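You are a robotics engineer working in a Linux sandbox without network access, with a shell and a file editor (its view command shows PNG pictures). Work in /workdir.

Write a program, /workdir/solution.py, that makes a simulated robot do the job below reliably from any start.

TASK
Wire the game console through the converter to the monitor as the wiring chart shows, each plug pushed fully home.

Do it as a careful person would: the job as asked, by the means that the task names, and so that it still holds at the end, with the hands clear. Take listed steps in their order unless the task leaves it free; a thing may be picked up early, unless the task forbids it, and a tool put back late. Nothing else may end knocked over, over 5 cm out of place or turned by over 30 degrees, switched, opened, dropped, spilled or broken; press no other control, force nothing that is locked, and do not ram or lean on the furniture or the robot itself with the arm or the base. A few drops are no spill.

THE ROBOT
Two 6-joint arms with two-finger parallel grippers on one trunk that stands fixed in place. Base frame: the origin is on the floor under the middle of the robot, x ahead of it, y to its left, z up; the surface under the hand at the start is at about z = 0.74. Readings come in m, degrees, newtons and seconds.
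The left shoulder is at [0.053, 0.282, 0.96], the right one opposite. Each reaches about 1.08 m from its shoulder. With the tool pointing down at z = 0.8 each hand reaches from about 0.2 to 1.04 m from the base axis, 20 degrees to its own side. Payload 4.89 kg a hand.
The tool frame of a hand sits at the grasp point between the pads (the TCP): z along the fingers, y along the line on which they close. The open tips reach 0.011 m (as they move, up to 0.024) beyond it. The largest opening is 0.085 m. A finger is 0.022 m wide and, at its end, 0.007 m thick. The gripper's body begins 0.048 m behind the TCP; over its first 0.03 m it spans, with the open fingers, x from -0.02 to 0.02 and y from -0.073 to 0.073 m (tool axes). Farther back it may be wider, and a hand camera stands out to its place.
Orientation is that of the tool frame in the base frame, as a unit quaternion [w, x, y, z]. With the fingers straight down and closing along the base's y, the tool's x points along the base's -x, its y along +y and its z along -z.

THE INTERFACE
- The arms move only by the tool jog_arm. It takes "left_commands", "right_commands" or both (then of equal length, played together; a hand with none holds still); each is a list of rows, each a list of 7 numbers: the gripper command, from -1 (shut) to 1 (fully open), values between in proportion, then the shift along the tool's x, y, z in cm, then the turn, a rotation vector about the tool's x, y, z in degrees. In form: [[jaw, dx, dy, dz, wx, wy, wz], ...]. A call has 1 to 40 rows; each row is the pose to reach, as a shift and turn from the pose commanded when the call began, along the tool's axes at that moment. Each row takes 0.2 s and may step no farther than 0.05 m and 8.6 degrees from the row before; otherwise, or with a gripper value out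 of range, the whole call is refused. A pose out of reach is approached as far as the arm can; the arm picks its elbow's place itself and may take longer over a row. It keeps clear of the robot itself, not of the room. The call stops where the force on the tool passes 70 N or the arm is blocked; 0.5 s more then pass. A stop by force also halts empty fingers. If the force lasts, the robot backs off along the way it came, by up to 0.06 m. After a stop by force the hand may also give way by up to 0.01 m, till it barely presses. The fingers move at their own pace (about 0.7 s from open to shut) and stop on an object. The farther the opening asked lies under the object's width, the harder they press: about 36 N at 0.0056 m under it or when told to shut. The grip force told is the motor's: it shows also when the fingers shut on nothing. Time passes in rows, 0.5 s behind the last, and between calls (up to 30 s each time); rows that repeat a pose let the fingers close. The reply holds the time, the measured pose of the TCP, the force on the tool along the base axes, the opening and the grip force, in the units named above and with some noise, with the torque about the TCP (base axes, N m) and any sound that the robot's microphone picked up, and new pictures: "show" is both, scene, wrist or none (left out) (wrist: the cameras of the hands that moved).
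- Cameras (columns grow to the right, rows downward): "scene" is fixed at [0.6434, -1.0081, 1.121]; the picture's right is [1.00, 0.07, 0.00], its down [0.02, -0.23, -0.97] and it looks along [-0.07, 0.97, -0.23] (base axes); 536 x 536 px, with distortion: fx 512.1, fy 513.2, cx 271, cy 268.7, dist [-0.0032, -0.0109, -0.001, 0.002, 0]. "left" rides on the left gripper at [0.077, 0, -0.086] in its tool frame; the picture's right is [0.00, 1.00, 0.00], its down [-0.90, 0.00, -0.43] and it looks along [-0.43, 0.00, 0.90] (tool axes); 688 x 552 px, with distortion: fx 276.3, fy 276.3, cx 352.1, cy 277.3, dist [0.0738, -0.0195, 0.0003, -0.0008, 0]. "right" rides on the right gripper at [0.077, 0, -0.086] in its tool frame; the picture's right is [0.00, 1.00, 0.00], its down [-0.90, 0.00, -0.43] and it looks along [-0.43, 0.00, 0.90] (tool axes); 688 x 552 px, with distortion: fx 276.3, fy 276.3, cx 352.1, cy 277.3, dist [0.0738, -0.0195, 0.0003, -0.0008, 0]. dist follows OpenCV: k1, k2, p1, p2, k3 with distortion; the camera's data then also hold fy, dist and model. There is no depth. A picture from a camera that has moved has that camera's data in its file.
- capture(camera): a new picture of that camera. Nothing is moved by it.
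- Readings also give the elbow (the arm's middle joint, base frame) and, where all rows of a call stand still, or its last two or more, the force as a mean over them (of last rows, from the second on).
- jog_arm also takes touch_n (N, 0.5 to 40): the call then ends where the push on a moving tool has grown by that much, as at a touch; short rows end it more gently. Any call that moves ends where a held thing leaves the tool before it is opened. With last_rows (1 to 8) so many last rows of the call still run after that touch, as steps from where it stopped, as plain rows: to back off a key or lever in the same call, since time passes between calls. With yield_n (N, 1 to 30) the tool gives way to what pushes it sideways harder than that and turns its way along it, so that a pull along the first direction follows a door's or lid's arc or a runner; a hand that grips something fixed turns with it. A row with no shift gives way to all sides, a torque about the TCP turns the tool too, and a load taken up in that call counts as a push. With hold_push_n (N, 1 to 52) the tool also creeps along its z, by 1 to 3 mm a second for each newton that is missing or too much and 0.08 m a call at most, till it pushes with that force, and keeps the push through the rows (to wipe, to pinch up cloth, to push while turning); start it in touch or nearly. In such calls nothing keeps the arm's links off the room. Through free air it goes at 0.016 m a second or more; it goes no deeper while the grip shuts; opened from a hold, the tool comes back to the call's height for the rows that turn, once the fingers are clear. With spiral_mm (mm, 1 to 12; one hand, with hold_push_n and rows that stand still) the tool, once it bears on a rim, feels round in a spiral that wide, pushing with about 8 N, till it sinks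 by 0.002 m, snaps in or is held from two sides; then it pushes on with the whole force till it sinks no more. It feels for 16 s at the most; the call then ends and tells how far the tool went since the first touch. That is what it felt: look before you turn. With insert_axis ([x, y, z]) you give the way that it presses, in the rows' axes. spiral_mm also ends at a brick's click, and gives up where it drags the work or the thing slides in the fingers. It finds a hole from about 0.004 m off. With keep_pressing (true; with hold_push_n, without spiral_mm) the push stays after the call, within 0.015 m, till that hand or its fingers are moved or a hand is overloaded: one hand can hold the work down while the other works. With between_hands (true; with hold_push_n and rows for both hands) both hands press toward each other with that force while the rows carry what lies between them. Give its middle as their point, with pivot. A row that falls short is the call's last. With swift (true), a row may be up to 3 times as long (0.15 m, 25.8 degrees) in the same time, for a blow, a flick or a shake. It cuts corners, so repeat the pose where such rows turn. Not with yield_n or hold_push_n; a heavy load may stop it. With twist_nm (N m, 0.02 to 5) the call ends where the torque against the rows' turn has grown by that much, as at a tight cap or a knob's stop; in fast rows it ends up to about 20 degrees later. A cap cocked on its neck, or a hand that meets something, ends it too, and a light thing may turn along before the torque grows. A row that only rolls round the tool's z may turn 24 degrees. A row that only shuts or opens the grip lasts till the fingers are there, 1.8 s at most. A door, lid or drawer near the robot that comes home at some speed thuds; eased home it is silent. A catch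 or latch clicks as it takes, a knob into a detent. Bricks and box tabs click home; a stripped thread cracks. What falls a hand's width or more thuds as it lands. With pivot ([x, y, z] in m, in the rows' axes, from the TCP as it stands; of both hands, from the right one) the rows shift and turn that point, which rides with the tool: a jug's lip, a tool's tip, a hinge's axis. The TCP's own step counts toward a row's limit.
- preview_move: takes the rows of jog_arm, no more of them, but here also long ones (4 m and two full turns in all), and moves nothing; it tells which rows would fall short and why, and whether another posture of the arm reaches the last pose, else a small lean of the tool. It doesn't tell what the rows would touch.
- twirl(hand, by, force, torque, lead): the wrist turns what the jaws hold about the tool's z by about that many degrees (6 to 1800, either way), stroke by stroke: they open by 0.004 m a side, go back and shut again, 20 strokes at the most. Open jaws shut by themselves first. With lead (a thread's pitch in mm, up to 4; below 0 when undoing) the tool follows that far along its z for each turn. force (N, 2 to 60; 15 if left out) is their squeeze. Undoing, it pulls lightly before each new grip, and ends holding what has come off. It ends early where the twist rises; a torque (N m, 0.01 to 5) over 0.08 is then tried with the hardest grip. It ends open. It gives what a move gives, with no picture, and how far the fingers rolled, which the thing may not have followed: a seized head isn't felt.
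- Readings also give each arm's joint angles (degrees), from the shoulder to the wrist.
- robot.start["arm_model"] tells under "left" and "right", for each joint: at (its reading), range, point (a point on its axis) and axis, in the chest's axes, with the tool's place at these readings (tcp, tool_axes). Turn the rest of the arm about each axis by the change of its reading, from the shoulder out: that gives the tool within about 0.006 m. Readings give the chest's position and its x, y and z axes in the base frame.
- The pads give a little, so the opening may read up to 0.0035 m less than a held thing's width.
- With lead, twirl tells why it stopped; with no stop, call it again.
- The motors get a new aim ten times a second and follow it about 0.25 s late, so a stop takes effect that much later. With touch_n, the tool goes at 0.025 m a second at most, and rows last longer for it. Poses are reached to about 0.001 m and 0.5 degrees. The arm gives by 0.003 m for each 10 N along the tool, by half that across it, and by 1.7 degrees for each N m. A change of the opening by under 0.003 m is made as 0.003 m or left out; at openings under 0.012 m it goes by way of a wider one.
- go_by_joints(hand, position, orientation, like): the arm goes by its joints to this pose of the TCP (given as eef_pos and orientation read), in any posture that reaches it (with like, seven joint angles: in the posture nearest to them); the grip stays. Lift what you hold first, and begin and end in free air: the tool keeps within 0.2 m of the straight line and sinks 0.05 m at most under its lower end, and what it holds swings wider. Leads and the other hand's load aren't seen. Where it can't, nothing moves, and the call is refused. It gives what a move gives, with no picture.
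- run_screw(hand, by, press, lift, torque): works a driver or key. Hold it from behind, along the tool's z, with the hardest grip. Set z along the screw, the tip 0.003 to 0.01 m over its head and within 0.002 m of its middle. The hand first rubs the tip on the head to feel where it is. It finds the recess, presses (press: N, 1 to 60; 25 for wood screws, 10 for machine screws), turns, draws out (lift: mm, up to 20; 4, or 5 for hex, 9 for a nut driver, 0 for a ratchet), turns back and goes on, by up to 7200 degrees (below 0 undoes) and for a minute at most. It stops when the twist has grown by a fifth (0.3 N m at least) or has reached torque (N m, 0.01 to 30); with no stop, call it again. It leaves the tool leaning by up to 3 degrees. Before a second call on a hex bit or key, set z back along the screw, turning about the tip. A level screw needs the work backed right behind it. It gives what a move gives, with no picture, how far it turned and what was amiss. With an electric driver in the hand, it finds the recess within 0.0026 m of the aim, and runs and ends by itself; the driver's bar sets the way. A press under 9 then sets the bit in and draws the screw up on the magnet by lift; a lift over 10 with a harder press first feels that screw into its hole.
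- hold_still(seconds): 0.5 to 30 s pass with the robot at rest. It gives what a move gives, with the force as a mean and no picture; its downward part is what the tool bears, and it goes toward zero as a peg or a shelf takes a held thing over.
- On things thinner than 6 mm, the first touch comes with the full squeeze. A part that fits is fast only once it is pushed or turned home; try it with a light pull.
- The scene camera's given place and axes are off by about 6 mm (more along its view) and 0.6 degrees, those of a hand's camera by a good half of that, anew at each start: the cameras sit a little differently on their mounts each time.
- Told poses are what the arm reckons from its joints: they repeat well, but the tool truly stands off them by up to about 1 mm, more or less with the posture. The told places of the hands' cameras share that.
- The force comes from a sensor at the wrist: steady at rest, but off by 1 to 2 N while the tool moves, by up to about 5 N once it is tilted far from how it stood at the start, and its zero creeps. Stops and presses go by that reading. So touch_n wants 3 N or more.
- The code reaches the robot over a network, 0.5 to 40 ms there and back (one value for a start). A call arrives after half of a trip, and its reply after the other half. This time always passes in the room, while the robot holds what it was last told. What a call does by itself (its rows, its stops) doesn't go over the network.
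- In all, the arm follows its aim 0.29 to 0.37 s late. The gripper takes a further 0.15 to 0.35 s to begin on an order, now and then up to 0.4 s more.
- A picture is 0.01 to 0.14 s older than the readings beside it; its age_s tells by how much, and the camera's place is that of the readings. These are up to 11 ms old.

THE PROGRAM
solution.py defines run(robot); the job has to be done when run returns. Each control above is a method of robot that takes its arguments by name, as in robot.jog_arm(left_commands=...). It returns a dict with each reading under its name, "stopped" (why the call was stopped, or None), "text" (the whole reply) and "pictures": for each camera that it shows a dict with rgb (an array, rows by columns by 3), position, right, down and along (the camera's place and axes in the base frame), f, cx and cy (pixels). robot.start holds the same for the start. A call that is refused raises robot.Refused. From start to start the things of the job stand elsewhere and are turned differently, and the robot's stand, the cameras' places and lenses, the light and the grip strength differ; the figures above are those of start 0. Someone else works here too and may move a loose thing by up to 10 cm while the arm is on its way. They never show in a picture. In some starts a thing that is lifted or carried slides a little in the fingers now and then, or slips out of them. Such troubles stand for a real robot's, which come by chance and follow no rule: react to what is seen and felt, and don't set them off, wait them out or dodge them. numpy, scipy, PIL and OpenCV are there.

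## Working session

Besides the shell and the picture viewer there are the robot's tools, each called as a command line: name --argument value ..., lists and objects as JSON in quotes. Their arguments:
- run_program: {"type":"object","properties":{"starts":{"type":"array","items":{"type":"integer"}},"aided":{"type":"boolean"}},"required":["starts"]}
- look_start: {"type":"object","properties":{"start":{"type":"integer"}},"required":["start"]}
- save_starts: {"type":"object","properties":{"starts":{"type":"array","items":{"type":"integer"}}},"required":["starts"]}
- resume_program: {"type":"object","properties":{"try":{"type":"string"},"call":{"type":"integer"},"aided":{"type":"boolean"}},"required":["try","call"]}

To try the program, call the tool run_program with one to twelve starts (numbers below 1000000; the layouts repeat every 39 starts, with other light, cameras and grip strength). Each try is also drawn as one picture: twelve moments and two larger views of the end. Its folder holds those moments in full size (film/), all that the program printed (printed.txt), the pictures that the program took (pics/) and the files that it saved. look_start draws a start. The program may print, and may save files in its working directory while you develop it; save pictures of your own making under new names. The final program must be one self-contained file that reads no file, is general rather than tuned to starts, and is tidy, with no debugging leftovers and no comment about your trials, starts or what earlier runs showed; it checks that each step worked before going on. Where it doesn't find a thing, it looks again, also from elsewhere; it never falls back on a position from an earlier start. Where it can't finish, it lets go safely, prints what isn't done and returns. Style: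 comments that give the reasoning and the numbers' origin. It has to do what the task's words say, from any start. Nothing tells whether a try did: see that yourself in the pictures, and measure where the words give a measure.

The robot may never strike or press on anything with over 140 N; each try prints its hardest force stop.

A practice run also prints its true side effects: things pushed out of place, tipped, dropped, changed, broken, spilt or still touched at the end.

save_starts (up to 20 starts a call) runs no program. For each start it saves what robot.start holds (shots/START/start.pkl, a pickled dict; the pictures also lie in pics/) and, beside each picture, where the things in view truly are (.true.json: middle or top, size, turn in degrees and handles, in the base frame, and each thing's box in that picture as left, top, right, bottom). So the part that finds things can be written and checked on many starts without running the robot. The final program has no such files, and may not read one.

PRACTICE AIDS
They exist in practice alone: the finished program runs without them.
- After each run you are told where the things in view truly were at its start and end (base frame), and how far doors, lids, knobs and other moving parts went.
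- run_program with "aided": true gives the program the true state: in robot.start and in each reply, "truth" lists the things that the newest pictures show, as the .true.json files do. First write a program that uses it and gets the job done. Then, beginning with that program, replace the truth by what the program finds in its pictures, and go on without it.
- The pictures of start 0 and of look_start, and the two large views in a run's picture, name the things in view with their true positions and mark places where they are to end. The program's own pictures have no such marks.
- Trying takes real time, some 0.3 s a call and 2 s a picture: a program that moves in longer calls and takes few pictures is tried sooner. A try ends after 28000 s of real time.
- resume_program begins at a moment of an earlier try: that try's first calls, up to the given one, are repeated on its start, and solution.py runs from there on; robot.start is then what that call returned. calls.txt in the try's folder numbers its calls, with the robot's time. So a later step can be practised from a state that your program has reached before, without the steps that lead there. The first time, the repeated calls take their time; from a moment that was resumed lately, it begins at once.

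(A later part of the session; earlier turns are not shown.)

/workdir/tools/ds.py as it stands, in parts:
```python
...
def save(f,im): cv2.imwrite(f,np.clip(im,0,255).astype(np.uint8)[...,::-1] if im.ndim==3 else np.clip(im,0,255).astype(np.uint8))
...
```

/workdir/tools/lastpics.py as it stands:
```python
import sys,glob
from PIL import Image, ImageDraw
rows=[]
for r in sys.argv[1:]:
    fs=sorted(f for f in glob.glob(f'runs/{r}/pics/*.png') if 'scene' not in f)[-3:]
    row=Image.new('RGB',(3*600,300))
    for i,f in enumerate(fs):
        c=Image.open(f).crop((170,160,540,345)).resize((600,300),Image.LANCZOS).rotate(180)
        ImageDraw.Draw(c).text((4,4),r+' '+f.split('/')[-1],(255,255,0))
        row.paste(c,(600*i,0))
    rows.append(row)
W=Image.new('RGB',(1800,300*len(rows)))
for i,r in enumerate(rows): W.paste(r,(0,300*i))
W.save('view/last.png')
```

run_program --starts '[352,353,354,355,357,358,359,360,361,362,363,364]' --aided false

```text
start 352: the program ran to its end; ended at 441 s after 190 calls; force stops 0; side effects: none; picture: runs/046_start352/film.png
truly, at the start (base frame, m): video lead middle [0.521, 0.075, 0.743]; video lead plug middle [0.542, -0.064, 0.747], turned -158.0 degrees; video lead plug middle [0.602, -0.04, 0.747], turned -158.0 degrees; sound lead middle [0.458, -0.019, 0.742]; sound lead plug middle [0.528, -0.232, 0.746], turned -156.0 degrees; sound lead plug middle [0.568, -0.214, 0.746], turned -156.0 degrees; power lead middle [0.761, -0.211, 0.742]; power lead plug middle [0.66, -0.157, 0.746], turned 72.0 degrees; power lead plug middle [0.674, -0.115, 0.745], turned 72.0 degrees; screen lead middle [0.919, -0.302, 0.742]; screen lead plug middle [0.806, -0.216, 0.745], turned 44.0 degrees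; screen lead plug middle [0.838, -0.186, 0.745], turned 44.0 degrees; game console middle [0.679, 0.167, 0.774], turned -47.0 degrees; light switch rocker middle [0.872, 0.236, 1.193], turned to 7.0 degrees (shut -7.0, open 7.0); door lever middle [0.609, 0.554, 1.021], turned to -0.0 degrees (shut 0.0, open 40.0)
truly, at the end (base frame, m): video lead middle [0.546, -0.101, 0.752]; video lead plug middle [0.684, -0.06, 0.774], turned -45.0 degrees; video lead plug middle [0.614, 0.028, 0.774], turned -47.0 degrees; sound lead middle [0.663, -0.223, 0.751]; sound lead plug middle [0.98, -0.283, 0.774], turned -44.0 degrees; sound lead plug middle [0.574, 0.079, 0.774], turned -46.0 degrees; power lead middle [0.724, -0.213, 0.757]; power lead plug middle [0.727, -0.096, 0.774], turned -45.0 degrees; power lead plug middle [0.858, -0.168, 0.774], turned -44.0 degrees; screen lead middle [0.782, -0.294, 0.751]; screen lead plug middle [0.76, -0.13, 0.774], turned -45.0 degrees; screen lead plug middle [0.938, -0.246, 0.774], turned -44.0 degrees; door lever middle [0.609, 0.554, 1.021], turned to -0.0 degrees (shut 0.0, open 40.0); door middle [0.404, 0.758, 0.999], turned to 0.0 degrees (shut 0.0, open 100.0)
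truly, parts that move: light switch rocker turns from -7 (shut) to 7 (open) degrees: 7 at the start, 7 to 7 on the way, 7 at the end; door lever turns from 0 (shut) to 40 (open) degrees: -0 at the start, -0 to -0 on the way, -0 at the end; door turns from 0 (shut) to 100 (open) degrees: 0 at the start, 0 to 0 on the way, 0 at the end

start 353: the program ran to its end; ended at 411 s after 172 calls; force stops 0; side effects: none; picture: runs/046_start353/film.png
truly, at the start (base frame, m): video lead middle [0.442, 0.199, 0.743]; video lead plug middle [0.435, 0.059, 0.747], turned -169.0 degrees; video lead plug middle [0.498, 0.071, 0.747], turned -169.0 degrees; sound lead middle [0.322, 0.081, 0.741]; sound lead plug middle [0.447, -0.105, 0.746], turned -140.0 degrees; sound lead plug middle [0.481, -0.077, 0.746], turned -140.0 degrees; power lead middle [0.58, -0.158, 0.742]; power lead plug middle [0.529, -0.042, 0.746], turned 14.0 degrees; power lead plug middle [0.572, -0.031, 0.745], turned 14.0 degrees; screen lead middle [0.721, -0.095, 0.742]; screen lead plug middle [0.612, -0.005, 0.745], turned 42.0 degrees; screen lead plug middle [0.645, 0.024, 0.745], turned 42.0 degrees; light switch rocker middle [0.802, 0.377, 1.193], turned to 7.0 degrees (shut -7.0, open 7.0); game console middle [0.597, 0.312, 0.774], turned -43.0 degrees
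truly, at the end (base frame, m): video lead middle [0.47, 0.048, 0.752]; video lead plug middle [0.613, 0.082, 0.774], turned -45.0 degrees; video lead plug middle [0.542, 0.168, 0.774], turned -43.0 degrees; sound lead middle [0.604, -0.094, 0.751]; sound lead plug middle [0.909, -0.148, 0.774], turned -36.0 degrees; sound lead plug middle [0.499, 0.216, 0.774], turned -43.0 degrees; power lead middle [0.636, -0.094, 0.757]; power lead plug middle [0.656, 0.045, 0.774], turned -45.0 degrees; power lead plug middle [0.771, -0.053, 0.774], turned -35.0 degrees; screen lead middle [0.7, -0.156, 0.753]; screen lead plug middle [0.69, 0.011, 0.774], turned -45.0 degrees; screen lead plug middle [0.862, -0.118, 0.774], turned -35.0 degrees; door lever middle [0.538, 0.695, 1.021], turned to -0.0 degrees (shut 0.0, open 40.0); door middle [0.334, 0.899, 0.999], turned to 0.0 degrees (shut 0.0, open 100.0)
truly, parts that move: light switch rocker turns from -7 (shut) to 7 (open) degrees: 7 at the start, 7 to 7 on the way, 7 at the end; door lever turns from 0 (shut) to 40 (open) degrees: -0 at the start, -0 to -0 on the way, -0 at the end; door turns from 0 (shut) to 100 (open) degrees: 0 at the start, 0 to 0 on the way, 0 at the end

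start 354: the program ran to its end; ended at 364 s after 157 calls; force stops 0; side effects: none; picture: runs/046_start354/film.png
truly, at the start (base frame, m): video lead middle [0.387, 0.224, 0.742]; video lead plug middle [0.488, 0.127, 0.747], turned -121.0 degrees; video lead plug middle [0.521, 0.182, 0.747], turned -121.0 degrees; sound lead middle [0.502, 0.036, 0.742]; sound lead plug middle [0.642, -0.139, 0.746], turned -136.0 degrees; sound lead plug middle [0.672, -0.109, 0.746], turned -133.0 degrees; power lead middle [0.694, -0.079, 0.743]; power lead plug middle [0.579, -0.028, 0.746], turned 56.0 degrees; power lead plug middle [0.604, 0.009, 0.745], turned 56.0 degrees; screen lead middle [0.885, -0.127, 0.742]; screen lead plug middle [0.769, -0.046, 0.745], turned 46.0 degrees; screen lead plug middle [0.799, -0.014, 0.745], turned 46.0 degrees; game console middle [0.626, 0.332, 0.774], turned -41.0 degrees; light switch rocker middle [0.837, 0.413, 1.193], turned to 7.0 degrees (shut -7.0, open 7.0)
truly, at the end (base frame, m): video lead middle [0.521, 0.053, 0.753]; video lead plug middle [0.649, 0.117, 0.774], turned -45.0 degrees; video lead plug middle [0.574, 0.187, 0.774], turned -41.0 degrees; sound lead middle [0.62, -0.066, 0.752]; sound lead plug middle [0.937, -0.105, 0.774], turned -47.0 degrees; sound lead plug middle [0.53, 0.233, 0.774], turned -41.0 degrees; power lead middle [0.686, -0.047, 0.755]; power lead plug middle [0.691, 0.08, 0.774], turned -45.0 degrees; power lead plug middle [0.82, 0.016, 0.774], turned -47.0 degrees; screen lead middle [0.742, -0.116, 0.752]; screen lead plug middle [0.725, 0.046, 0.774], turned -45.0 degrees; screen lead plug middle [0.897, -0.066, 0.774], turned -47.0 degrees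; door lever middle [0.573, 0.731, 1.021], turned to -0.0 degrees (shut 0.0, open 40.0); door middle [0.369, 0.935, 0.999], turned to 0.0 degrees (shut 0.0, open 100.0)
truly, parts that move: light switch rocker turns from -7 (shut) to 7 (open) degrees: 7 at the start, 7 to 7 on the way, 7 at the end; door lever turns from 0 (shut) to 40 (open) degrees: -0 at the start, -0 to -0 on the way, -0 at the end; door turns from 0 (shut) to 100 (open) degrees: 0 at the start, 0 to 0 on the way, 0 at the end

start 355: the program ran to its end; ended at 422 s after 172 calls; force stops 0; side effects: none; picture: runs/046_start355/film.png
truly, at the start (base frame, m): video lead middle [0.344, 0.228, 0.743]; video lead plug middle [0.464, 0.156, 0.747], turned -108.0 degrees; video lead plug middle [0.483, 0.217, 0.747], turned -108.0 degrees; sound lead middle [0.481, 0.28, 0.742]; sound lead plug middle [0.569, 0.086, 0.746], turned -151.0 degrees; sound lead plug middle [0.608, 0.107, 0.746], turned -151.0 degrees; power lead middle [0.605, -0.086, 0.742]; power lead plug middle [0.517, 0.005, 0.746], turned 34.0 degrees; power lead plug middle [0.554, 0.029, 0.745], turned 34.0 degrees; screen lead middle [0.816, -0.029, 0.742]; screen lead plug middle [0.698, 0.049, 0.745], turned 47.0 degrees; screen lead plug middle [0.727, 0.082, 0.745], turned 47.0 degrees; game console middle [0.635, 0.414, 0.774], turned -41.0 degrees; light switch rocker middle [0.837, 0.483, 1.193], turned to 7.0 degrees (shut -7.0, open 7.0); door lever middle [0.573, 0.801, 1.021], turned to -0.0 degrees (shut 0.0, open 40.0)
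truly, at the end (base frame, m): video lead middle [0.521, 0.134, 0.754]; video lead plug middle [0.649, 0.188, 0.774], turned -45.0 degrees; video lead plug middle [0.583, 0.268, 0.774], turned -41.0 degrees; sound lead middle [0.621, 0.072, 0.754]; sound lead plug middle [0.917, -0.056, 0.774], turned -42.0 degrees; sound lead plug middle [0.539, 0.316, 0.774], turned -41.0 degrees; power lead middle [0.653, 0.023, 0.757]; power lead plug middle [0.691, 0.151, 0.774], turned -45.0 degrees; power lead plug middle [0.791, 0.054, 0.774], turned -42.0 degrees; screen lead middle [0.717, -0.051, 0.754]; screen lead plug middle [0.725, 0.117, 0.774], turned -45.0 degrees; screen lead plug middle [0.874, -0.021, 0.774], turned -42.0 degrees; door lever middle [0.573, 0.801, 1.021], turned to -0.0 degrees (shut 0.0, open 40.0); door middle [0.369, 1.006, 0.999], turned to 0.0 degrees (shut 0.0, open 100.0)
truly, parts that move: light switch rocker turns from -7 (shut) to 7 (open) degrees: 7 at the start, 7 to 7 on the way, 7 at the end; door lever turns from 0 (shut) to 40 (open) degrees: -0 at the start, -0 to -0 on the way, -0 at the end; door turns from 0 (shut) to 100 (open) degrees: 0 at the start, 0 to 0 on the way, 0 at the end

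start 357: the program ran to its end; ended at 438 s after 191 calls; force stops 0; side effects: none; picture: runs/046_start357/film.png
truly, at the start (base frame, m): video lead middle [0.549, 0.168, 0.743]; video lead plug middle [0.597, 0.036, 0.747], turned -147.0 degrees; video lead plug middle [0.65, 0.071, 0.747], turned -147.0 degrees; sound lead middle [0.489, -0.015, 0.742]; sound lead plug middle [0.609, -0.179, 0.746], turned -169.0 degrees; sound lead plug middle [0.652, -0.17, 0.746], turned -169.0 degrees; power lead middle [0.704, -0.166, 0.742]; power lead plug middle [0.607, -0.084, 0.746], turned 40.0 degrees; power lead plug middle [0.641, -0.056, 0.745], turned 40.0 degrees; screen lead middle [0.789, -0.098, 0.742]; screen lead plug middle [0.686, 0.0, 0.745], turned 37.0 degrees; screen lead plug middle [0.721, 0.027, 0.745], turned 37.0 degrees; light switch rocker middle [0.872, 0.377, 1.193], turned to 7.0 degrees (shut -7.0, open 7.0); game console middle [0.669, 0.307, 0.774], turned -41.0 degrees; door lever middle [0.609, 0.695, 1.021], turned to -0.0 degrees (shut 0.0, open 40.0); rig monitor middle [0.946, -0.048, 0.852], turned -40.0 degrees
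truly, at the end (base frame, m): video lead middle [0.547, 0.04, 0.751]; video lead plug middle [0.684, 0.082, 0.774], turned -45.0 degrees; video lead plug middle [0.617, 0.162, 0.773], turned -41.0 degrees; sound lead middle [0.67, -0.112, 0.753]; sound lead plug middle [0.957, -0.167, 0.774], turned -40.0 degrees; sound lead plug middle [0.574, 0.209, 0.774], turned -41.0 degrees; power lead middle [0.694, -0.094, 0.755]; power lead plug middle [0.727, 0.045, 0.773], turned -45.0 degrees; power lead plug middle [0.826, -0.061, 0.774], turned -40.0 degrees; screen lead middle [0.752, -0.159, 0.754]; screen lead plug middle [0.76, 0.011, 0.774], turned -45.0 degrees; screen lead plug middle [0.912, -0.133, 0.774], turned -40.0 degrees; door lever middle [0.609, 0.695, 1.021], turned to -0.0 degrees (shut 0.0, open 40.0); door middle [0.404, 0.899, 0.999], turned to 0.0 degrees (shut 0.0, open 100.0)
truly, parts that move: light switch rocker turns from -7 (shut) to 7 (open) degrees: 7 at the start, 7 to 7 on the way, 7 at the end; door lever turns from 0 (shut) to 40 (open) degrees: -0 at the start, -0 to -0 on the way, -0 at the end; door turns from 0 (shut) to 100 (open) degrees: 0 at the start, 0 to 0 on the way, 0 at the end
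converter 5 V IN: the plug slipped in the fingers

start 358: the program ran to its end; ended at 376 s after 153 calls; force stops 0; side effects: none; picture: runs/046_start358/film.png
truly, at the start (base frame, m): video lead middle [0.543, 0.242, 0.742]; video lead plug middle [0.555, 0.102, 0.747], turned -162.0 degrees; video lead plug middle [0.616, 0.121, 0.747], turned -162.0 degrees; sound lead middle [0.553, -0.047, 0.742]; sound lead plug middle [0.669, -0.238, 0.746], turned -143.0 degrees; sound lead plug middle [0.705, -0.212, 0.746], turned -144.0 degrees; power lead middle [0.683, -0.167, 0.743]; power lead plug middle [0.604, -0.069, 0.746], turned 27.0 degrees; power lead plug middle [0.642, -0.047, 0.745], turned 29.0 degrees; screen lead middle [0.761, -0.131, 0.742]; screen lead plug middle [0.69, -0.008, 0.745], turned 21.0 degrees; screen lead plug middle [0.731, 0.007, 0.745], turned 21.0 degrees; game console middle [0.725, 0.283, 0.774], turned -43.0 degrees; light switch rocker middle [0.908, 0.342, 1.193], turned to 7.0 degrees (shut -7.0, open 7.0)
truly, at the end (base frame, m): video lead middle [0.581, 0.027, 0.751]; video lead plug middle [0.719, 0.046, 0.774], turned -45.0 degrees; video lead plug middle [0.668, 0.14, 0.774], turned -43.0 degrees; sound lead middle [0.706, -0.135, 0.75]; sound lead plug middle [1.005, -0.192, 0.774], turned -39.0 degrees; sound lead plug middle [0.625, 0.189, 0.774], turned -43.0 degrees; power lead middle [0.74, -0.129, 0.757]; power lead plug middle [0.762, 0.01, 0.774], turned -45.0 degrees; power lead plug middle [0.874, -0.088, 0.774], turned -39.0 degrees; screen lead middle [0.795, -0.19, 0.754]; screen lead plug middle [0.796, -0.025, 0.774], turned -45.0 degrees; screen lead plug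 middle [0.96, -0.159, 0.773], turned -39.0 degrees; door lever middle [0.644, 0.66, 1.021], turned to -0.0 degrees (shut 0.0, open 40.0); door middle [0.44, 0.864, 0.999], turned to 0.0 degrees (shut 0.0, open 100.0)
truly, parts that move: light switch rocker turns from -7 (shut) to 7 (open) degrees: 7 at the start, 7 to 7 on the way, 7 at the end; door lever turns from 0 (shut) to 40 (open) degrees: -0 at the start, -0 to -0 on the way, -0 at the end; door turns from 0 (shut) to 100 (open) degrees: 0 at the start, 0 to 0 on the way, 0 at the end

start 359: the program ran to its end; ended at 450 s after 194 calls; force stops 0; side effects: none; picture: runs/046_start359/film.png
truly, at the start (base frame, m): video lead middle [0.436, 0.191, 0.742]; video lead plug middle [0.44, 0.051, 0.747], turned -165.0 degrees; video lead plug middle [0.502, 0.067, 0.747], turned -165.0 degrees; sound lead middle [0.363, 0.01, 0.742]; sound lead plug middle [0.506, -0.162, 0.746], turned -134.0 degrees; sound lead plug middle [0.537, -0.131, 0.746], turned -135.0 degrees; power lead middle [0.668, -0.142, 0.742]; power lead plug middle [0.56, -0.097, 0.746], turned 74.0 degrees; power lead plug middle [0.573, -0.054, 0.745], turned 74.0 degrees; screen lead middle [0.822, -0.226, 0.742]; screen lead plug middle [0.712, -0.138, 0.745], turned 42.0 degrees; screen lead plug middle [0.744, -0.108, 0.745], turned 42.0 degrees; game console middle [0.637, 0.276, 0.774], turned -40.0 degrees; light switch rocker middle [0.837, 0.342, 1.193], turned to 7.0 degrees (shut -7.0, open 7.0); door lever middle [0.573, 0.66, 1.021], turned to -0.0 degrees (shut 0.0, open 40.0)
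truly, at the end (base frame, m): video lead middle [0.512, 0.007, 0.753]; video lead plug middle [0.649, 0.046, 0.774], turned -45.0 degrees; video lead plug middle [0.587, 0.13, 0.774], turned -40.0 degrees; sound lead middle [0.605, -0.129, 0.751]; sound lead plug middle [0.912, -0.201, 0.774], turned -54.0 degrees; sound lead plug middle [0.542, 0.177, 0.774], turned -41.0 degrees; power lead middle [0.655, -0.091, 0.76]; power lead plug middle [0.691, 0.01, 0.774], turned -45.0 degrees; power lead plug middle [0.81, -0.067, 0.774], turned -54.0 degrees; screen lead middle [0.71, -0.185, 0.752]; screen lead plug middle [0.725, -0.025, 0.773], turned -45.0 degrees; screen lead plug middle [0.876, -0.158, 0.773], turned -54.0 degrees; door lever middle [0.573, 0.66, 1.021], turned to -0.0 degrees (shut 0.0, open 40.0); door middle [0.369, 0.864, 0.999], turned to 0.0 degrees (shut 0.0, open 100.0)
truly, parts that move: light switch rocker turns from -7 (shut) to 7 (open) degrees: 7 at the start, 7 to 7 on the way, 7 at the end; door lever turns from 0 (shut) to 40 (open) degrees: -0 at the start, -0 to -0 on the way, -0 at the end; door turns from 0 (shut) to 100 (open) degrees: 0 at the start, 0 to 0 on the way, 0 at the end
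converter SCREEN OUT: the plug slipped in the fingers

start 360: the program ran to its end; ended at 390 s after 159 calls; force stops 0; side effects: none; picture: runs/046_start360/film.png
truly, at the start (base frame, m): video lead middle [0.429, 0.188, 0.742]; video lead plug middle [0.506, 0.071, 0.747], turned -134.0 degrees; video lead plug middle [0.55, 0.117, 0.747], turned -134.0 degrees; sound lead middle [0.433, -0.057, 0.742]; sound lead plug middle [0.587, -0.219, 0.746], turned -131.0 degrees; sound lead plug middle [0.612, -0.19, 0.746], turned -133.0 degrees; power lead middle [0.644, -0.215, 0.742]; power lead plug middle [0.564, -0.117, 0.746], turned 27.0 degrees; power lead plug middle [0.601, -0.096, 0.745], turned 30.0 degrees; screen lead middle [0.805, -0.22, 0.742]; screen lead plug middle [0.71, -0.116, 0.745], turned 34.0 degrees; screen lead plug middle [0.746, -0.092, 0.745], turned 34.0 degrees; game console middle [0.636, 0.269, 0.774], turned -45.0 degrees; light switch rocker middle [0.837, 0.342, 1.193], turned to 7.0 degrees (shut -7.0, open 7.0); rig monitor middle [0.932, -0.078, 0.852], turned -49.0 degrees
truly, at the end (base frame, m): video lead middle [0.612, -0.027, 0.766]; video lead plug middle [0.649, 0.046, 0.774], turned -44.0 degrees; video lead plug middle [0.575, 0.127, 0.774], turned -44.0 degrees; sound lead middle [0.612, -0.127, 0.751]; sound lead plug middle [0.924, -0.197, 0.774], turned -49.0 degrees; sound lead plug middle [0.535, 0.176, 0.774], turned -44.0 degrees; power lead middle [0.679, -0.103, 0.76]; power lead plug middle [0.691, 0.01, 0.774], turned -45.0 degrees; power lead plug middle [0.811, -0.073, 0.774], turned -49.0 degrees; screen lead middle [0.722, -0.188, 0.753]; screen lead plug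 middle [0.725, -0.024, 0.774], turned -45.0 degrees; screen lead plug middle [0.885, -0.157, 0.774], turned -49.0 degrees; door lever middle [0.573, 0.66, 1.021], turned to -0.0 degrees (shut 0.0, open 40.0); door middle [0.369, 0.864, 0.999], turned to 0.0 degrees (shut 0.0, open 100.0)
truly, parts that move: light switch rocker turns from -7 (shut) to 7 (open) degrees: 7 at the start, 7 to 7 on the way, 7 at the end; door lever turns from 0 (shut) to 40 (open) degrees: -0 at the start, -0 to -0 on the way, -0 at the end; door turns from 0 (shut) to 100 (open) degrees: 0 at the start, 0 to 0 on the way, 0 at the end
monitor 5 V OUT: its plug is not in sight

start 361: the program ran to its end; ended at 389 s after 166 calls; force stops 0; side effects: none; picture: runs/046_start361/film.png
truly, at the start (base frame, m): video lead middle [0.435, 0.171, 0.743]; video lead plug middle [0.489, 0.041, 0.747], turned -144.0 degrees; video lead plug middle [0.541, 0.079, 0.747], turned -144.0 degrees; sound lead middle [0.384, 0.018, 0.742]; sound lead plug middle [0.514, -0.149, 0.746], turned -157.0 degrees; sound lead plug middle [0.554, -0.131, 0.746], turned -157.0 degrees; power lead middle [0.618, -0.12, 0.742]; power lead plug middle [0.518, -0.043, 0.746], turned 42.0 degrees; power lead plug middle [0.551, -0.014, 0.745], turned 42.0 degrees; screen lead middle [0.826, -0.172, 0.742]; screen lead plug middle [0.711, -0.09, 0.745], turned 46.0 degrees; screen lead plug middle [0.741, -0.059, 0.745], turned 46.0 degrees; light switch rocker middle [0.802, 0.377, 1.193], turned to 7.0 degrees (shut -7.0, open 7.0); game console middle [0.598, 0.296, 0.774], turned -45.0 degrees; rig monitor middle [0.878, -0.05, 0.852], turned -45.0 degrees
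truly, at the end (base frame, m): video lead middle [0.47, 0.037, 0.752]; video lead plug middle [0.613, 0.082, 0.774], turned -45.0 degrees; video lead plug middle [0.536, 0.155, 0.774], turned -45.0 degrees; sound lead middle [0.581, -0.111, 0.751]; sound lead plug middle [0.877, -0.17, 0.774], turned -45.0 degrees; sound lead plug middle [0.495, 0.205, 0.774], turned -45.0 degrees; power lead middle [0.623, -0.09, 0.757]; power lead plug middle [0.656, 0.045, 0.774], turned -45.0 degrees; power lead plug middle [0.756, -0.053, 0.774], turned -45.0 degrees; screen lead middle [0.753, -0.139, 0.753]; screen lead plug middle [0.836, -0.132, 0.774], turned -45.0 degrees; screen lead plug middle [0.69, 0.011, 0.774], turned -45.0 degrees; door lever middle [0.538, 0.695, 1.021], turned to -0.0 degrees (shut 0.0, open 40.0); door middle [0.334, 0.899, 0.999], turned to 0.0 degrees (shut 0.0, open 100.0)
truly, parts that move: light switch rocker turns from -7 (shut) to 7 (open) degrees: 7 at the start, 7 to 7 on the way, 7 at the end; door lever turns from 0 (shut) to 40 (open) degrees: -0 at the start, -0 to -0 on the way, -0 at the end; door turns from 0 (shut) to 100 (open) degrees: 0 at the start, 0 to 0 on the way, 0 at the end

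start 362: the program ran to its end; ended at 361 s after 152 calls; force stops 0; side effects: none; picture: runs/046_start362/film.png
truly, at the start (base frame, m): video lead middle [0.498, 0.141, 0.742]; video lead plug middle [0.503, 0.001, 0.747], turned -165.0 degrees; video lead plug middle [0.565, 0.018, 0.747], turned -165.0 degrees; sound lead middle [0.552, -0.161, 0.742]; sound lead plug middle [0.684, -0.343, 0.746], turned -144.0 degrees; sound lead plug middle [0.726, -0.302, 0.746], turned -135.0 degrees; power lead middle [0.676, -0.333, 0.743]; power lead plug middle [0.611, -0.225, 0.746], turned 20.0 degrees; power lead plug middle [0.65, -0.209, 0.745], turned 22.0 degrees; screen lead middle [0.8, -0.293, 0.742]; screen lead plug middle [0.709, -0.185, 0.745], turned 31.0 degrees; screen lead plug middle [0.746, -0.162, 0.745], turned 31.0 degrees; game console middle [0.7, 0.163, 0.774], turned -57.0 degrees; light switch rocker middle [0.872, 0.236, 1.193], turned to 7.0 degrees (shut -7.0, open 7.0); door lever middle [0.609, 0.554, 1.021], turned to -0.0 degrees (shut 0.0, open 40.0)
truly, at the end (base frame, m): video lead middle [0.545, -0.096, 0.753]; video lead plug middle [0.684, -0.06, 0.774], turned -45.0 degrees; video lead plug middle [0.61, 0.038, 0.774], turned -57.0 degrees; sound lead middle [0.646, -0.205, 0.754]; sound lead plug middle [0.958, -0.297, 0.774], turned -48.0 degrees; sound lead plug middle [0.581, 0.095, 0.774], turned -57.0 degrees; power lead middle [0.711, -0.229, 0.758]; power lead plug middle [0.727, -0.096, 0.774], turned -45.0 degrees; power lead plug middle [0.844, -0.175, 0.774], turned -48.0 degrees; screen lead middle [0.754, -0.291, 0.753]; screen lead plug middle [0.76, -0.13, 0.774], turned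 -45.0 degrees; screen lead plug middle [0.919, -0.258, 0.774], turned -48.0 degrees; door lever middle [0.609, 0.554, 1.021], turned to -0.0 degrees (shut 0.0, open 40.0); door middle [0.404, 0.758, 0.999], turned to 0.0 degrees (shut 0.0, open 100.0)
truly, parts that move: light switch rocker turns from -7 (shut) to 7 (open) degrees: 7 at the start, 7 to 7 on the way, 7 at the end; door lever turns from 0 (shut) to 40 (open) degrees: -0 at the start, -0 to -0 on the way, -0 at the end; door turns from 0 (shut) to 100 (open) degrees: 0 at the start, 0 to 0 on the way, 0 at the end

start 363: the program ran to its end; ended at 394 s after 168 calls; force stops 0; side effects: none; picture: runs/046_start363/film.png
truly, at the start (base frame, m): video lead middle [0.413, 0.009, 0.743]; video lead plug middle [0.538, -0.054, 0.747], turned -104.0 degrees; video lead plug middle [0.553, 0.008, 0.747], turned -104.0 degrees; sound lead middle [0.409, -0.168, 0.73]; sound lead plug middle [0.585, -0.304, 0.746], turned -110.0 degrees; sound lead plug middle [0.607, -0.266, 0.746], turned -113.0 degrees; power lead middle [0.681, -0.196, 0.742]; power lead plug middle [0.561, -0.157, 0.746], turned 62.0 degrees; power lead plug middle [0.582, -0.118, 0.745], turned 62.0 degrees; screen lead middle [0.783, -0.171, 0.742]; screen lead plug middle [0.655, -0.109, 0.745], turned 55.0 degrees; screen lead plug middle [0.681, -0.073, 0.745], turned 55.0 degrees; light switch rocker middle [0.837, 0.271, 1.193], turned to 7.0 degrees (shut -7.0, open 7.0); game console middle [0.625, 0.197, 0.774], turned -43.0 degrees
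truly, at the end (base frame, m): video lead middle [0.509, -0.074, 0.753]; video lead plug middle [0.649, -0.024, 0.774], turned -45.0 degrees; video lead plug middle [0.568, 0.054, 0.774], turned -43.0 degrees; sound lead middle [0.602, -0.207, 0.752]; sound lead plug middle [0.909, -0.273, 0.774], turned -45.0 degrees; sound lead plug middle [0.526, 0.103, 0.774], turned -43.0 degrees; power lead middle [0.658, -0.195, 0.756]; power lead plug middle [0.691, -0.061, 0.774], turned -45.0 degrees; power lead plug middle [0.79, -0.155, 0.774], turned -46.0 degrees; screen lead middle [0.719, -0.247, 0.753]; screen lead plug middle [0.869, -0.235, 0.774], turned -46.0 degrees; screen lead plug middle [0.725, -0.095, 0.774], turned -45.0 degrees; door lever middle [0.573, 0.589, 1.021], turned to -0.0 degrees (shut 0.0, open 40.0); door middle [0.369, 0.793, 0.999], turned to 0.0 degrees (shut 0.0, open 100.0)
truly, parts that move: light switch rocker turns from -7 (shut) to 7 (open) degrees: 7 at the start, 7 to 7 on the way, 7 at the end; door lever turns from 0 (shut) to 40 (open) degrees: -0 at the start, -0 to -0 on the way, -0 at the end; door turns from 0 (shut) to 100 (open) degrees: 0 at the start, 0 to 0 on the way, 0 at the end

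start 364: the program ran to its end; ended at 388 s after 165 calls; force stops 0; side effects: none; picture: runs/046_start364/film.png
truly, at the start (base frame, m): video lead middle [0.429, 0.27, 0.743]; video lead plug middle [0.494, 0.146, 0.747], turned -140.0 degrees; video lead plug middle [0.542, 0.187, 0.747], turned -140.0 degrees; sound lead middle [0.403, 0.005, 0.742]; sound lead plug middle [0.557, -0.157, 0.746], turned -131.0 degrees; sound lead plug middle [0.585, -0.124, 0.746], turned -131.0 degrees; power lead middle [0.66, -0.065, 0.742]; power lead plug middle [0.544, -0.013, 0.746], turned 58.0 degrees; power lead plug middle [0.57, 0.023, 0.745], turned 56.0 degrees; screen lead middle [0.762, -0.065, 0.742]; screen lead plug middle [0.657, 0.017, 0.745], turned 43.0 degrees; screen lead plug middle [0.675, 0.055, 0.745], turned 42.0 degrees; light switch rocker middle [0.802, 0.448, 1.193], turned to 7.0 degrees (shut -7.0, open 7.0); game console middle [0.599, 0.364, 0.774], turned -46.0 degrees; rig monitor middle [0.896, 0.023, 0.852], turned -50.0 degrees
truly, at the end (base frame, m): video lead middle [0.478, 0.095, 0.752]; video lead plug middle [0.613, 0.152, 0.774], turned -45.0 degrees; video lead plug middle [0.534, 0.225, 0.774], turned -46.0 degrees; sound lead middle [0.571, -0.025, 0.752]; sound lead plug middle [0.885, -0.096, 0.774], turned -50.0 degrees; sound lead plug middle [0.494, 0.275, 0.774], turned -46.0 degrees; power lead middle [0.634, -0.014, 0.755]; power lead plug middle [0.656, 0.116, 0.774], turned -45.0 degrees; power lead plug middle [0.774, 0.03, 0.774], turned -49.0 degrees; screen lead middle [0.68, -0.082, 0.754]; screen lead plug middle [0.69, 0.082, 0.774], turned -45.0 degrees; screen lead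 plug middle [0.847, -0.056, 0.774], turned -49.0 degrees; door lever middle [0.538, 0.766, 1.021], turned to -0.0 degrees (shut 0.0, open 40.0); door middle [0.334, 0.97, 0.999], turned to 0.0 degrees (shut 0.0, open 100.0)
truly, parts that move: light switch rocker turns from -7 (shut) to 7 (open) degrees: 7 at the start, 7 to 7 on the way, 7 at the end; door turns from 0 (shut) to 100 (open) degrees: 0 at the start, 0 to 0 on the way, 0 at the end; door lever turns from 0 (shut) to 40 (open) degrees: -0 at the start, -0 to -0 on the way, -0 at the end
```

```bash
cd /workdir; python tools/lastpics.py $(cd runs; ls -d 046_*); python - <<'E'
from PIL import Image
im=Image.open('/workdir/view/last.png')
W=Image.new('RGB',(2000,1000))
for k in range(2):
    W.paste(im.crop((0,1800*k,1800,1800*(k+1))).resize((1000,1000),Image.LANCZOS),(1000*k,0))
W.save('/workdir/view/last.png')
E
F=$(ls runs/04[1256]_*/printed.txt); echo "tries: $(echo "$F" | wc -l)"; cat $F | grep -v '^$' | sed 's/^[^:]*: //' | sort | uniq -c; echo "tries with setbacks: $(grep -l ':' $F | wc -l)"; echo "Not done: $(grep -l 'Not done' $F | wc -l)"; md5sum solution.py runs/04[1256]_*/solution.py | cut -c1-32 | sort | uniq -c; ls -d runs/04[1256]_* | sed 's/.*start//' | awk '{print $1%39}' | sort -un | wc -l
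```

```text
tries: 39
      2 its plug is not in sight
      1 the device is no longer there
      2 the fingers did not close on the plug
      1 the fingers did not get down round the plug
      1 the hand cannot get at its plug
      2 the plug did not go home
     10 the plug slipped in the fingers
tries with setbacks: 13
Not done: 0
     40 298fd6d4ee1f72ee3662dd8e10e2b6f4
39
```

View /workdir/view/last.png

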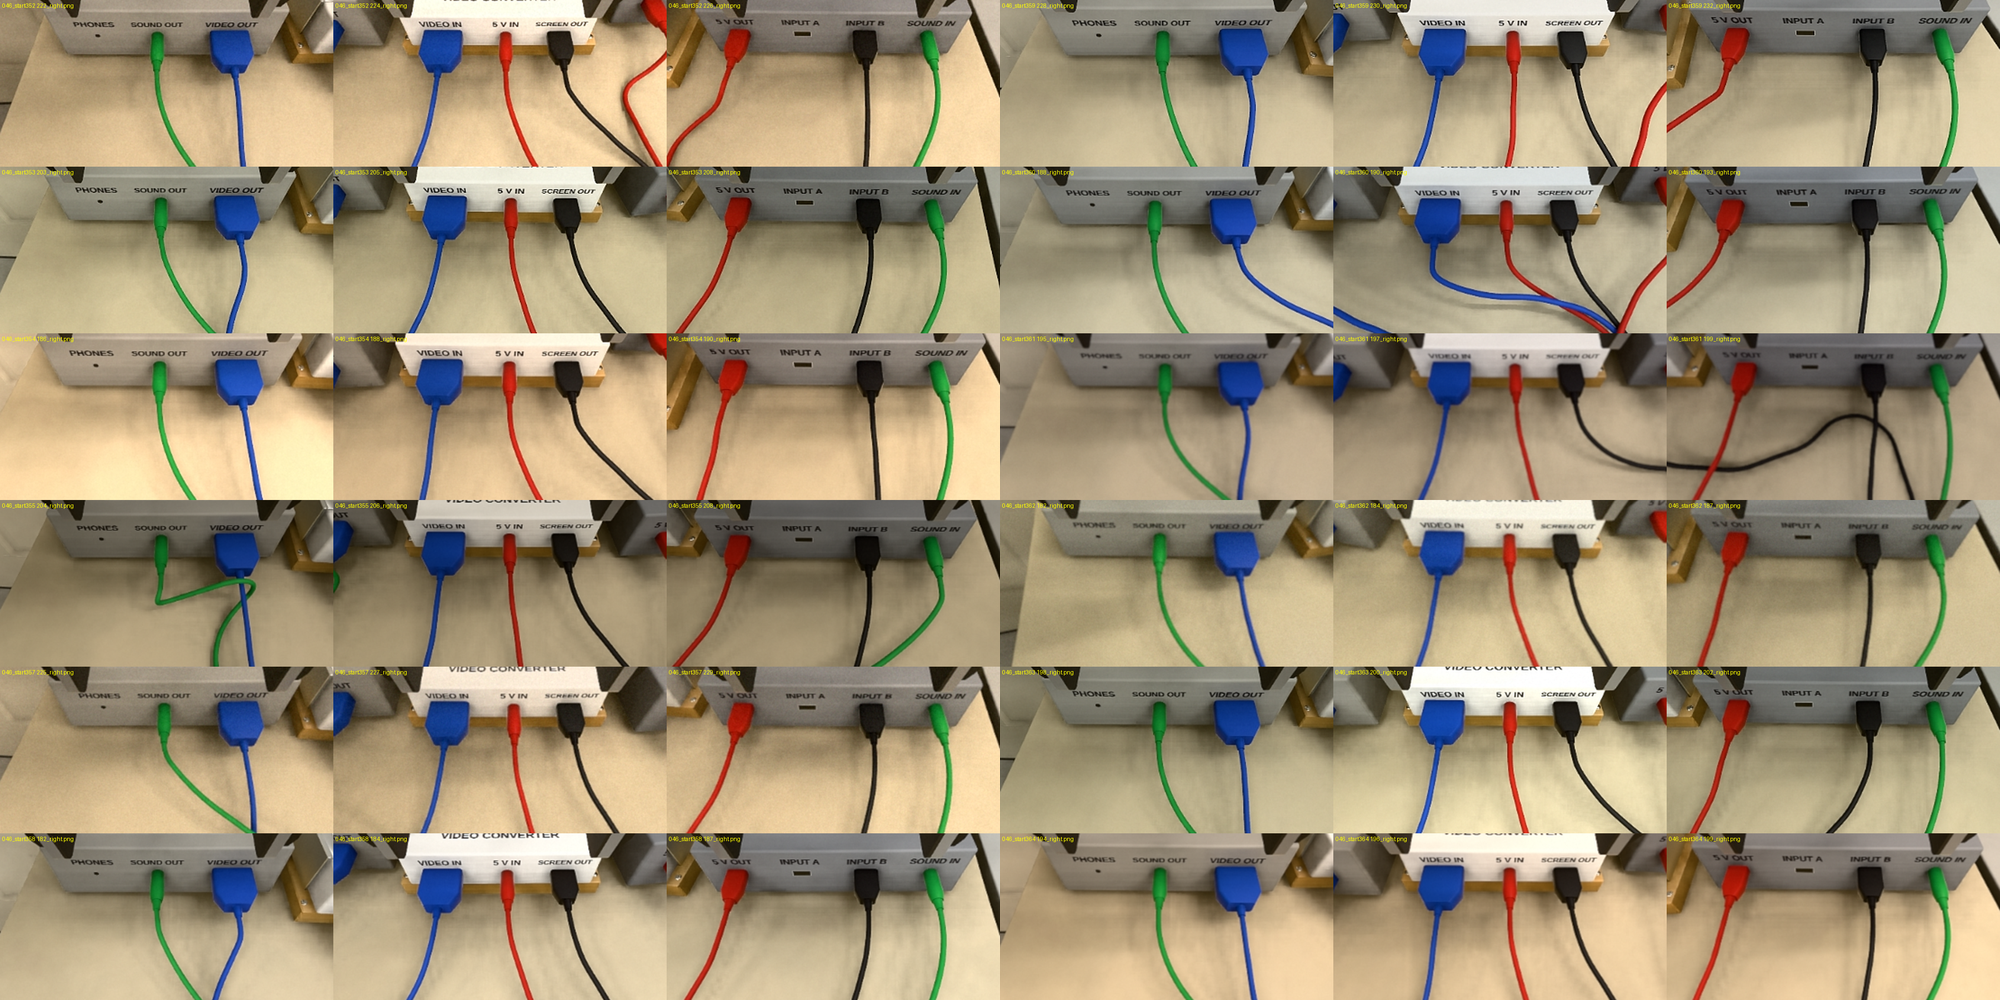

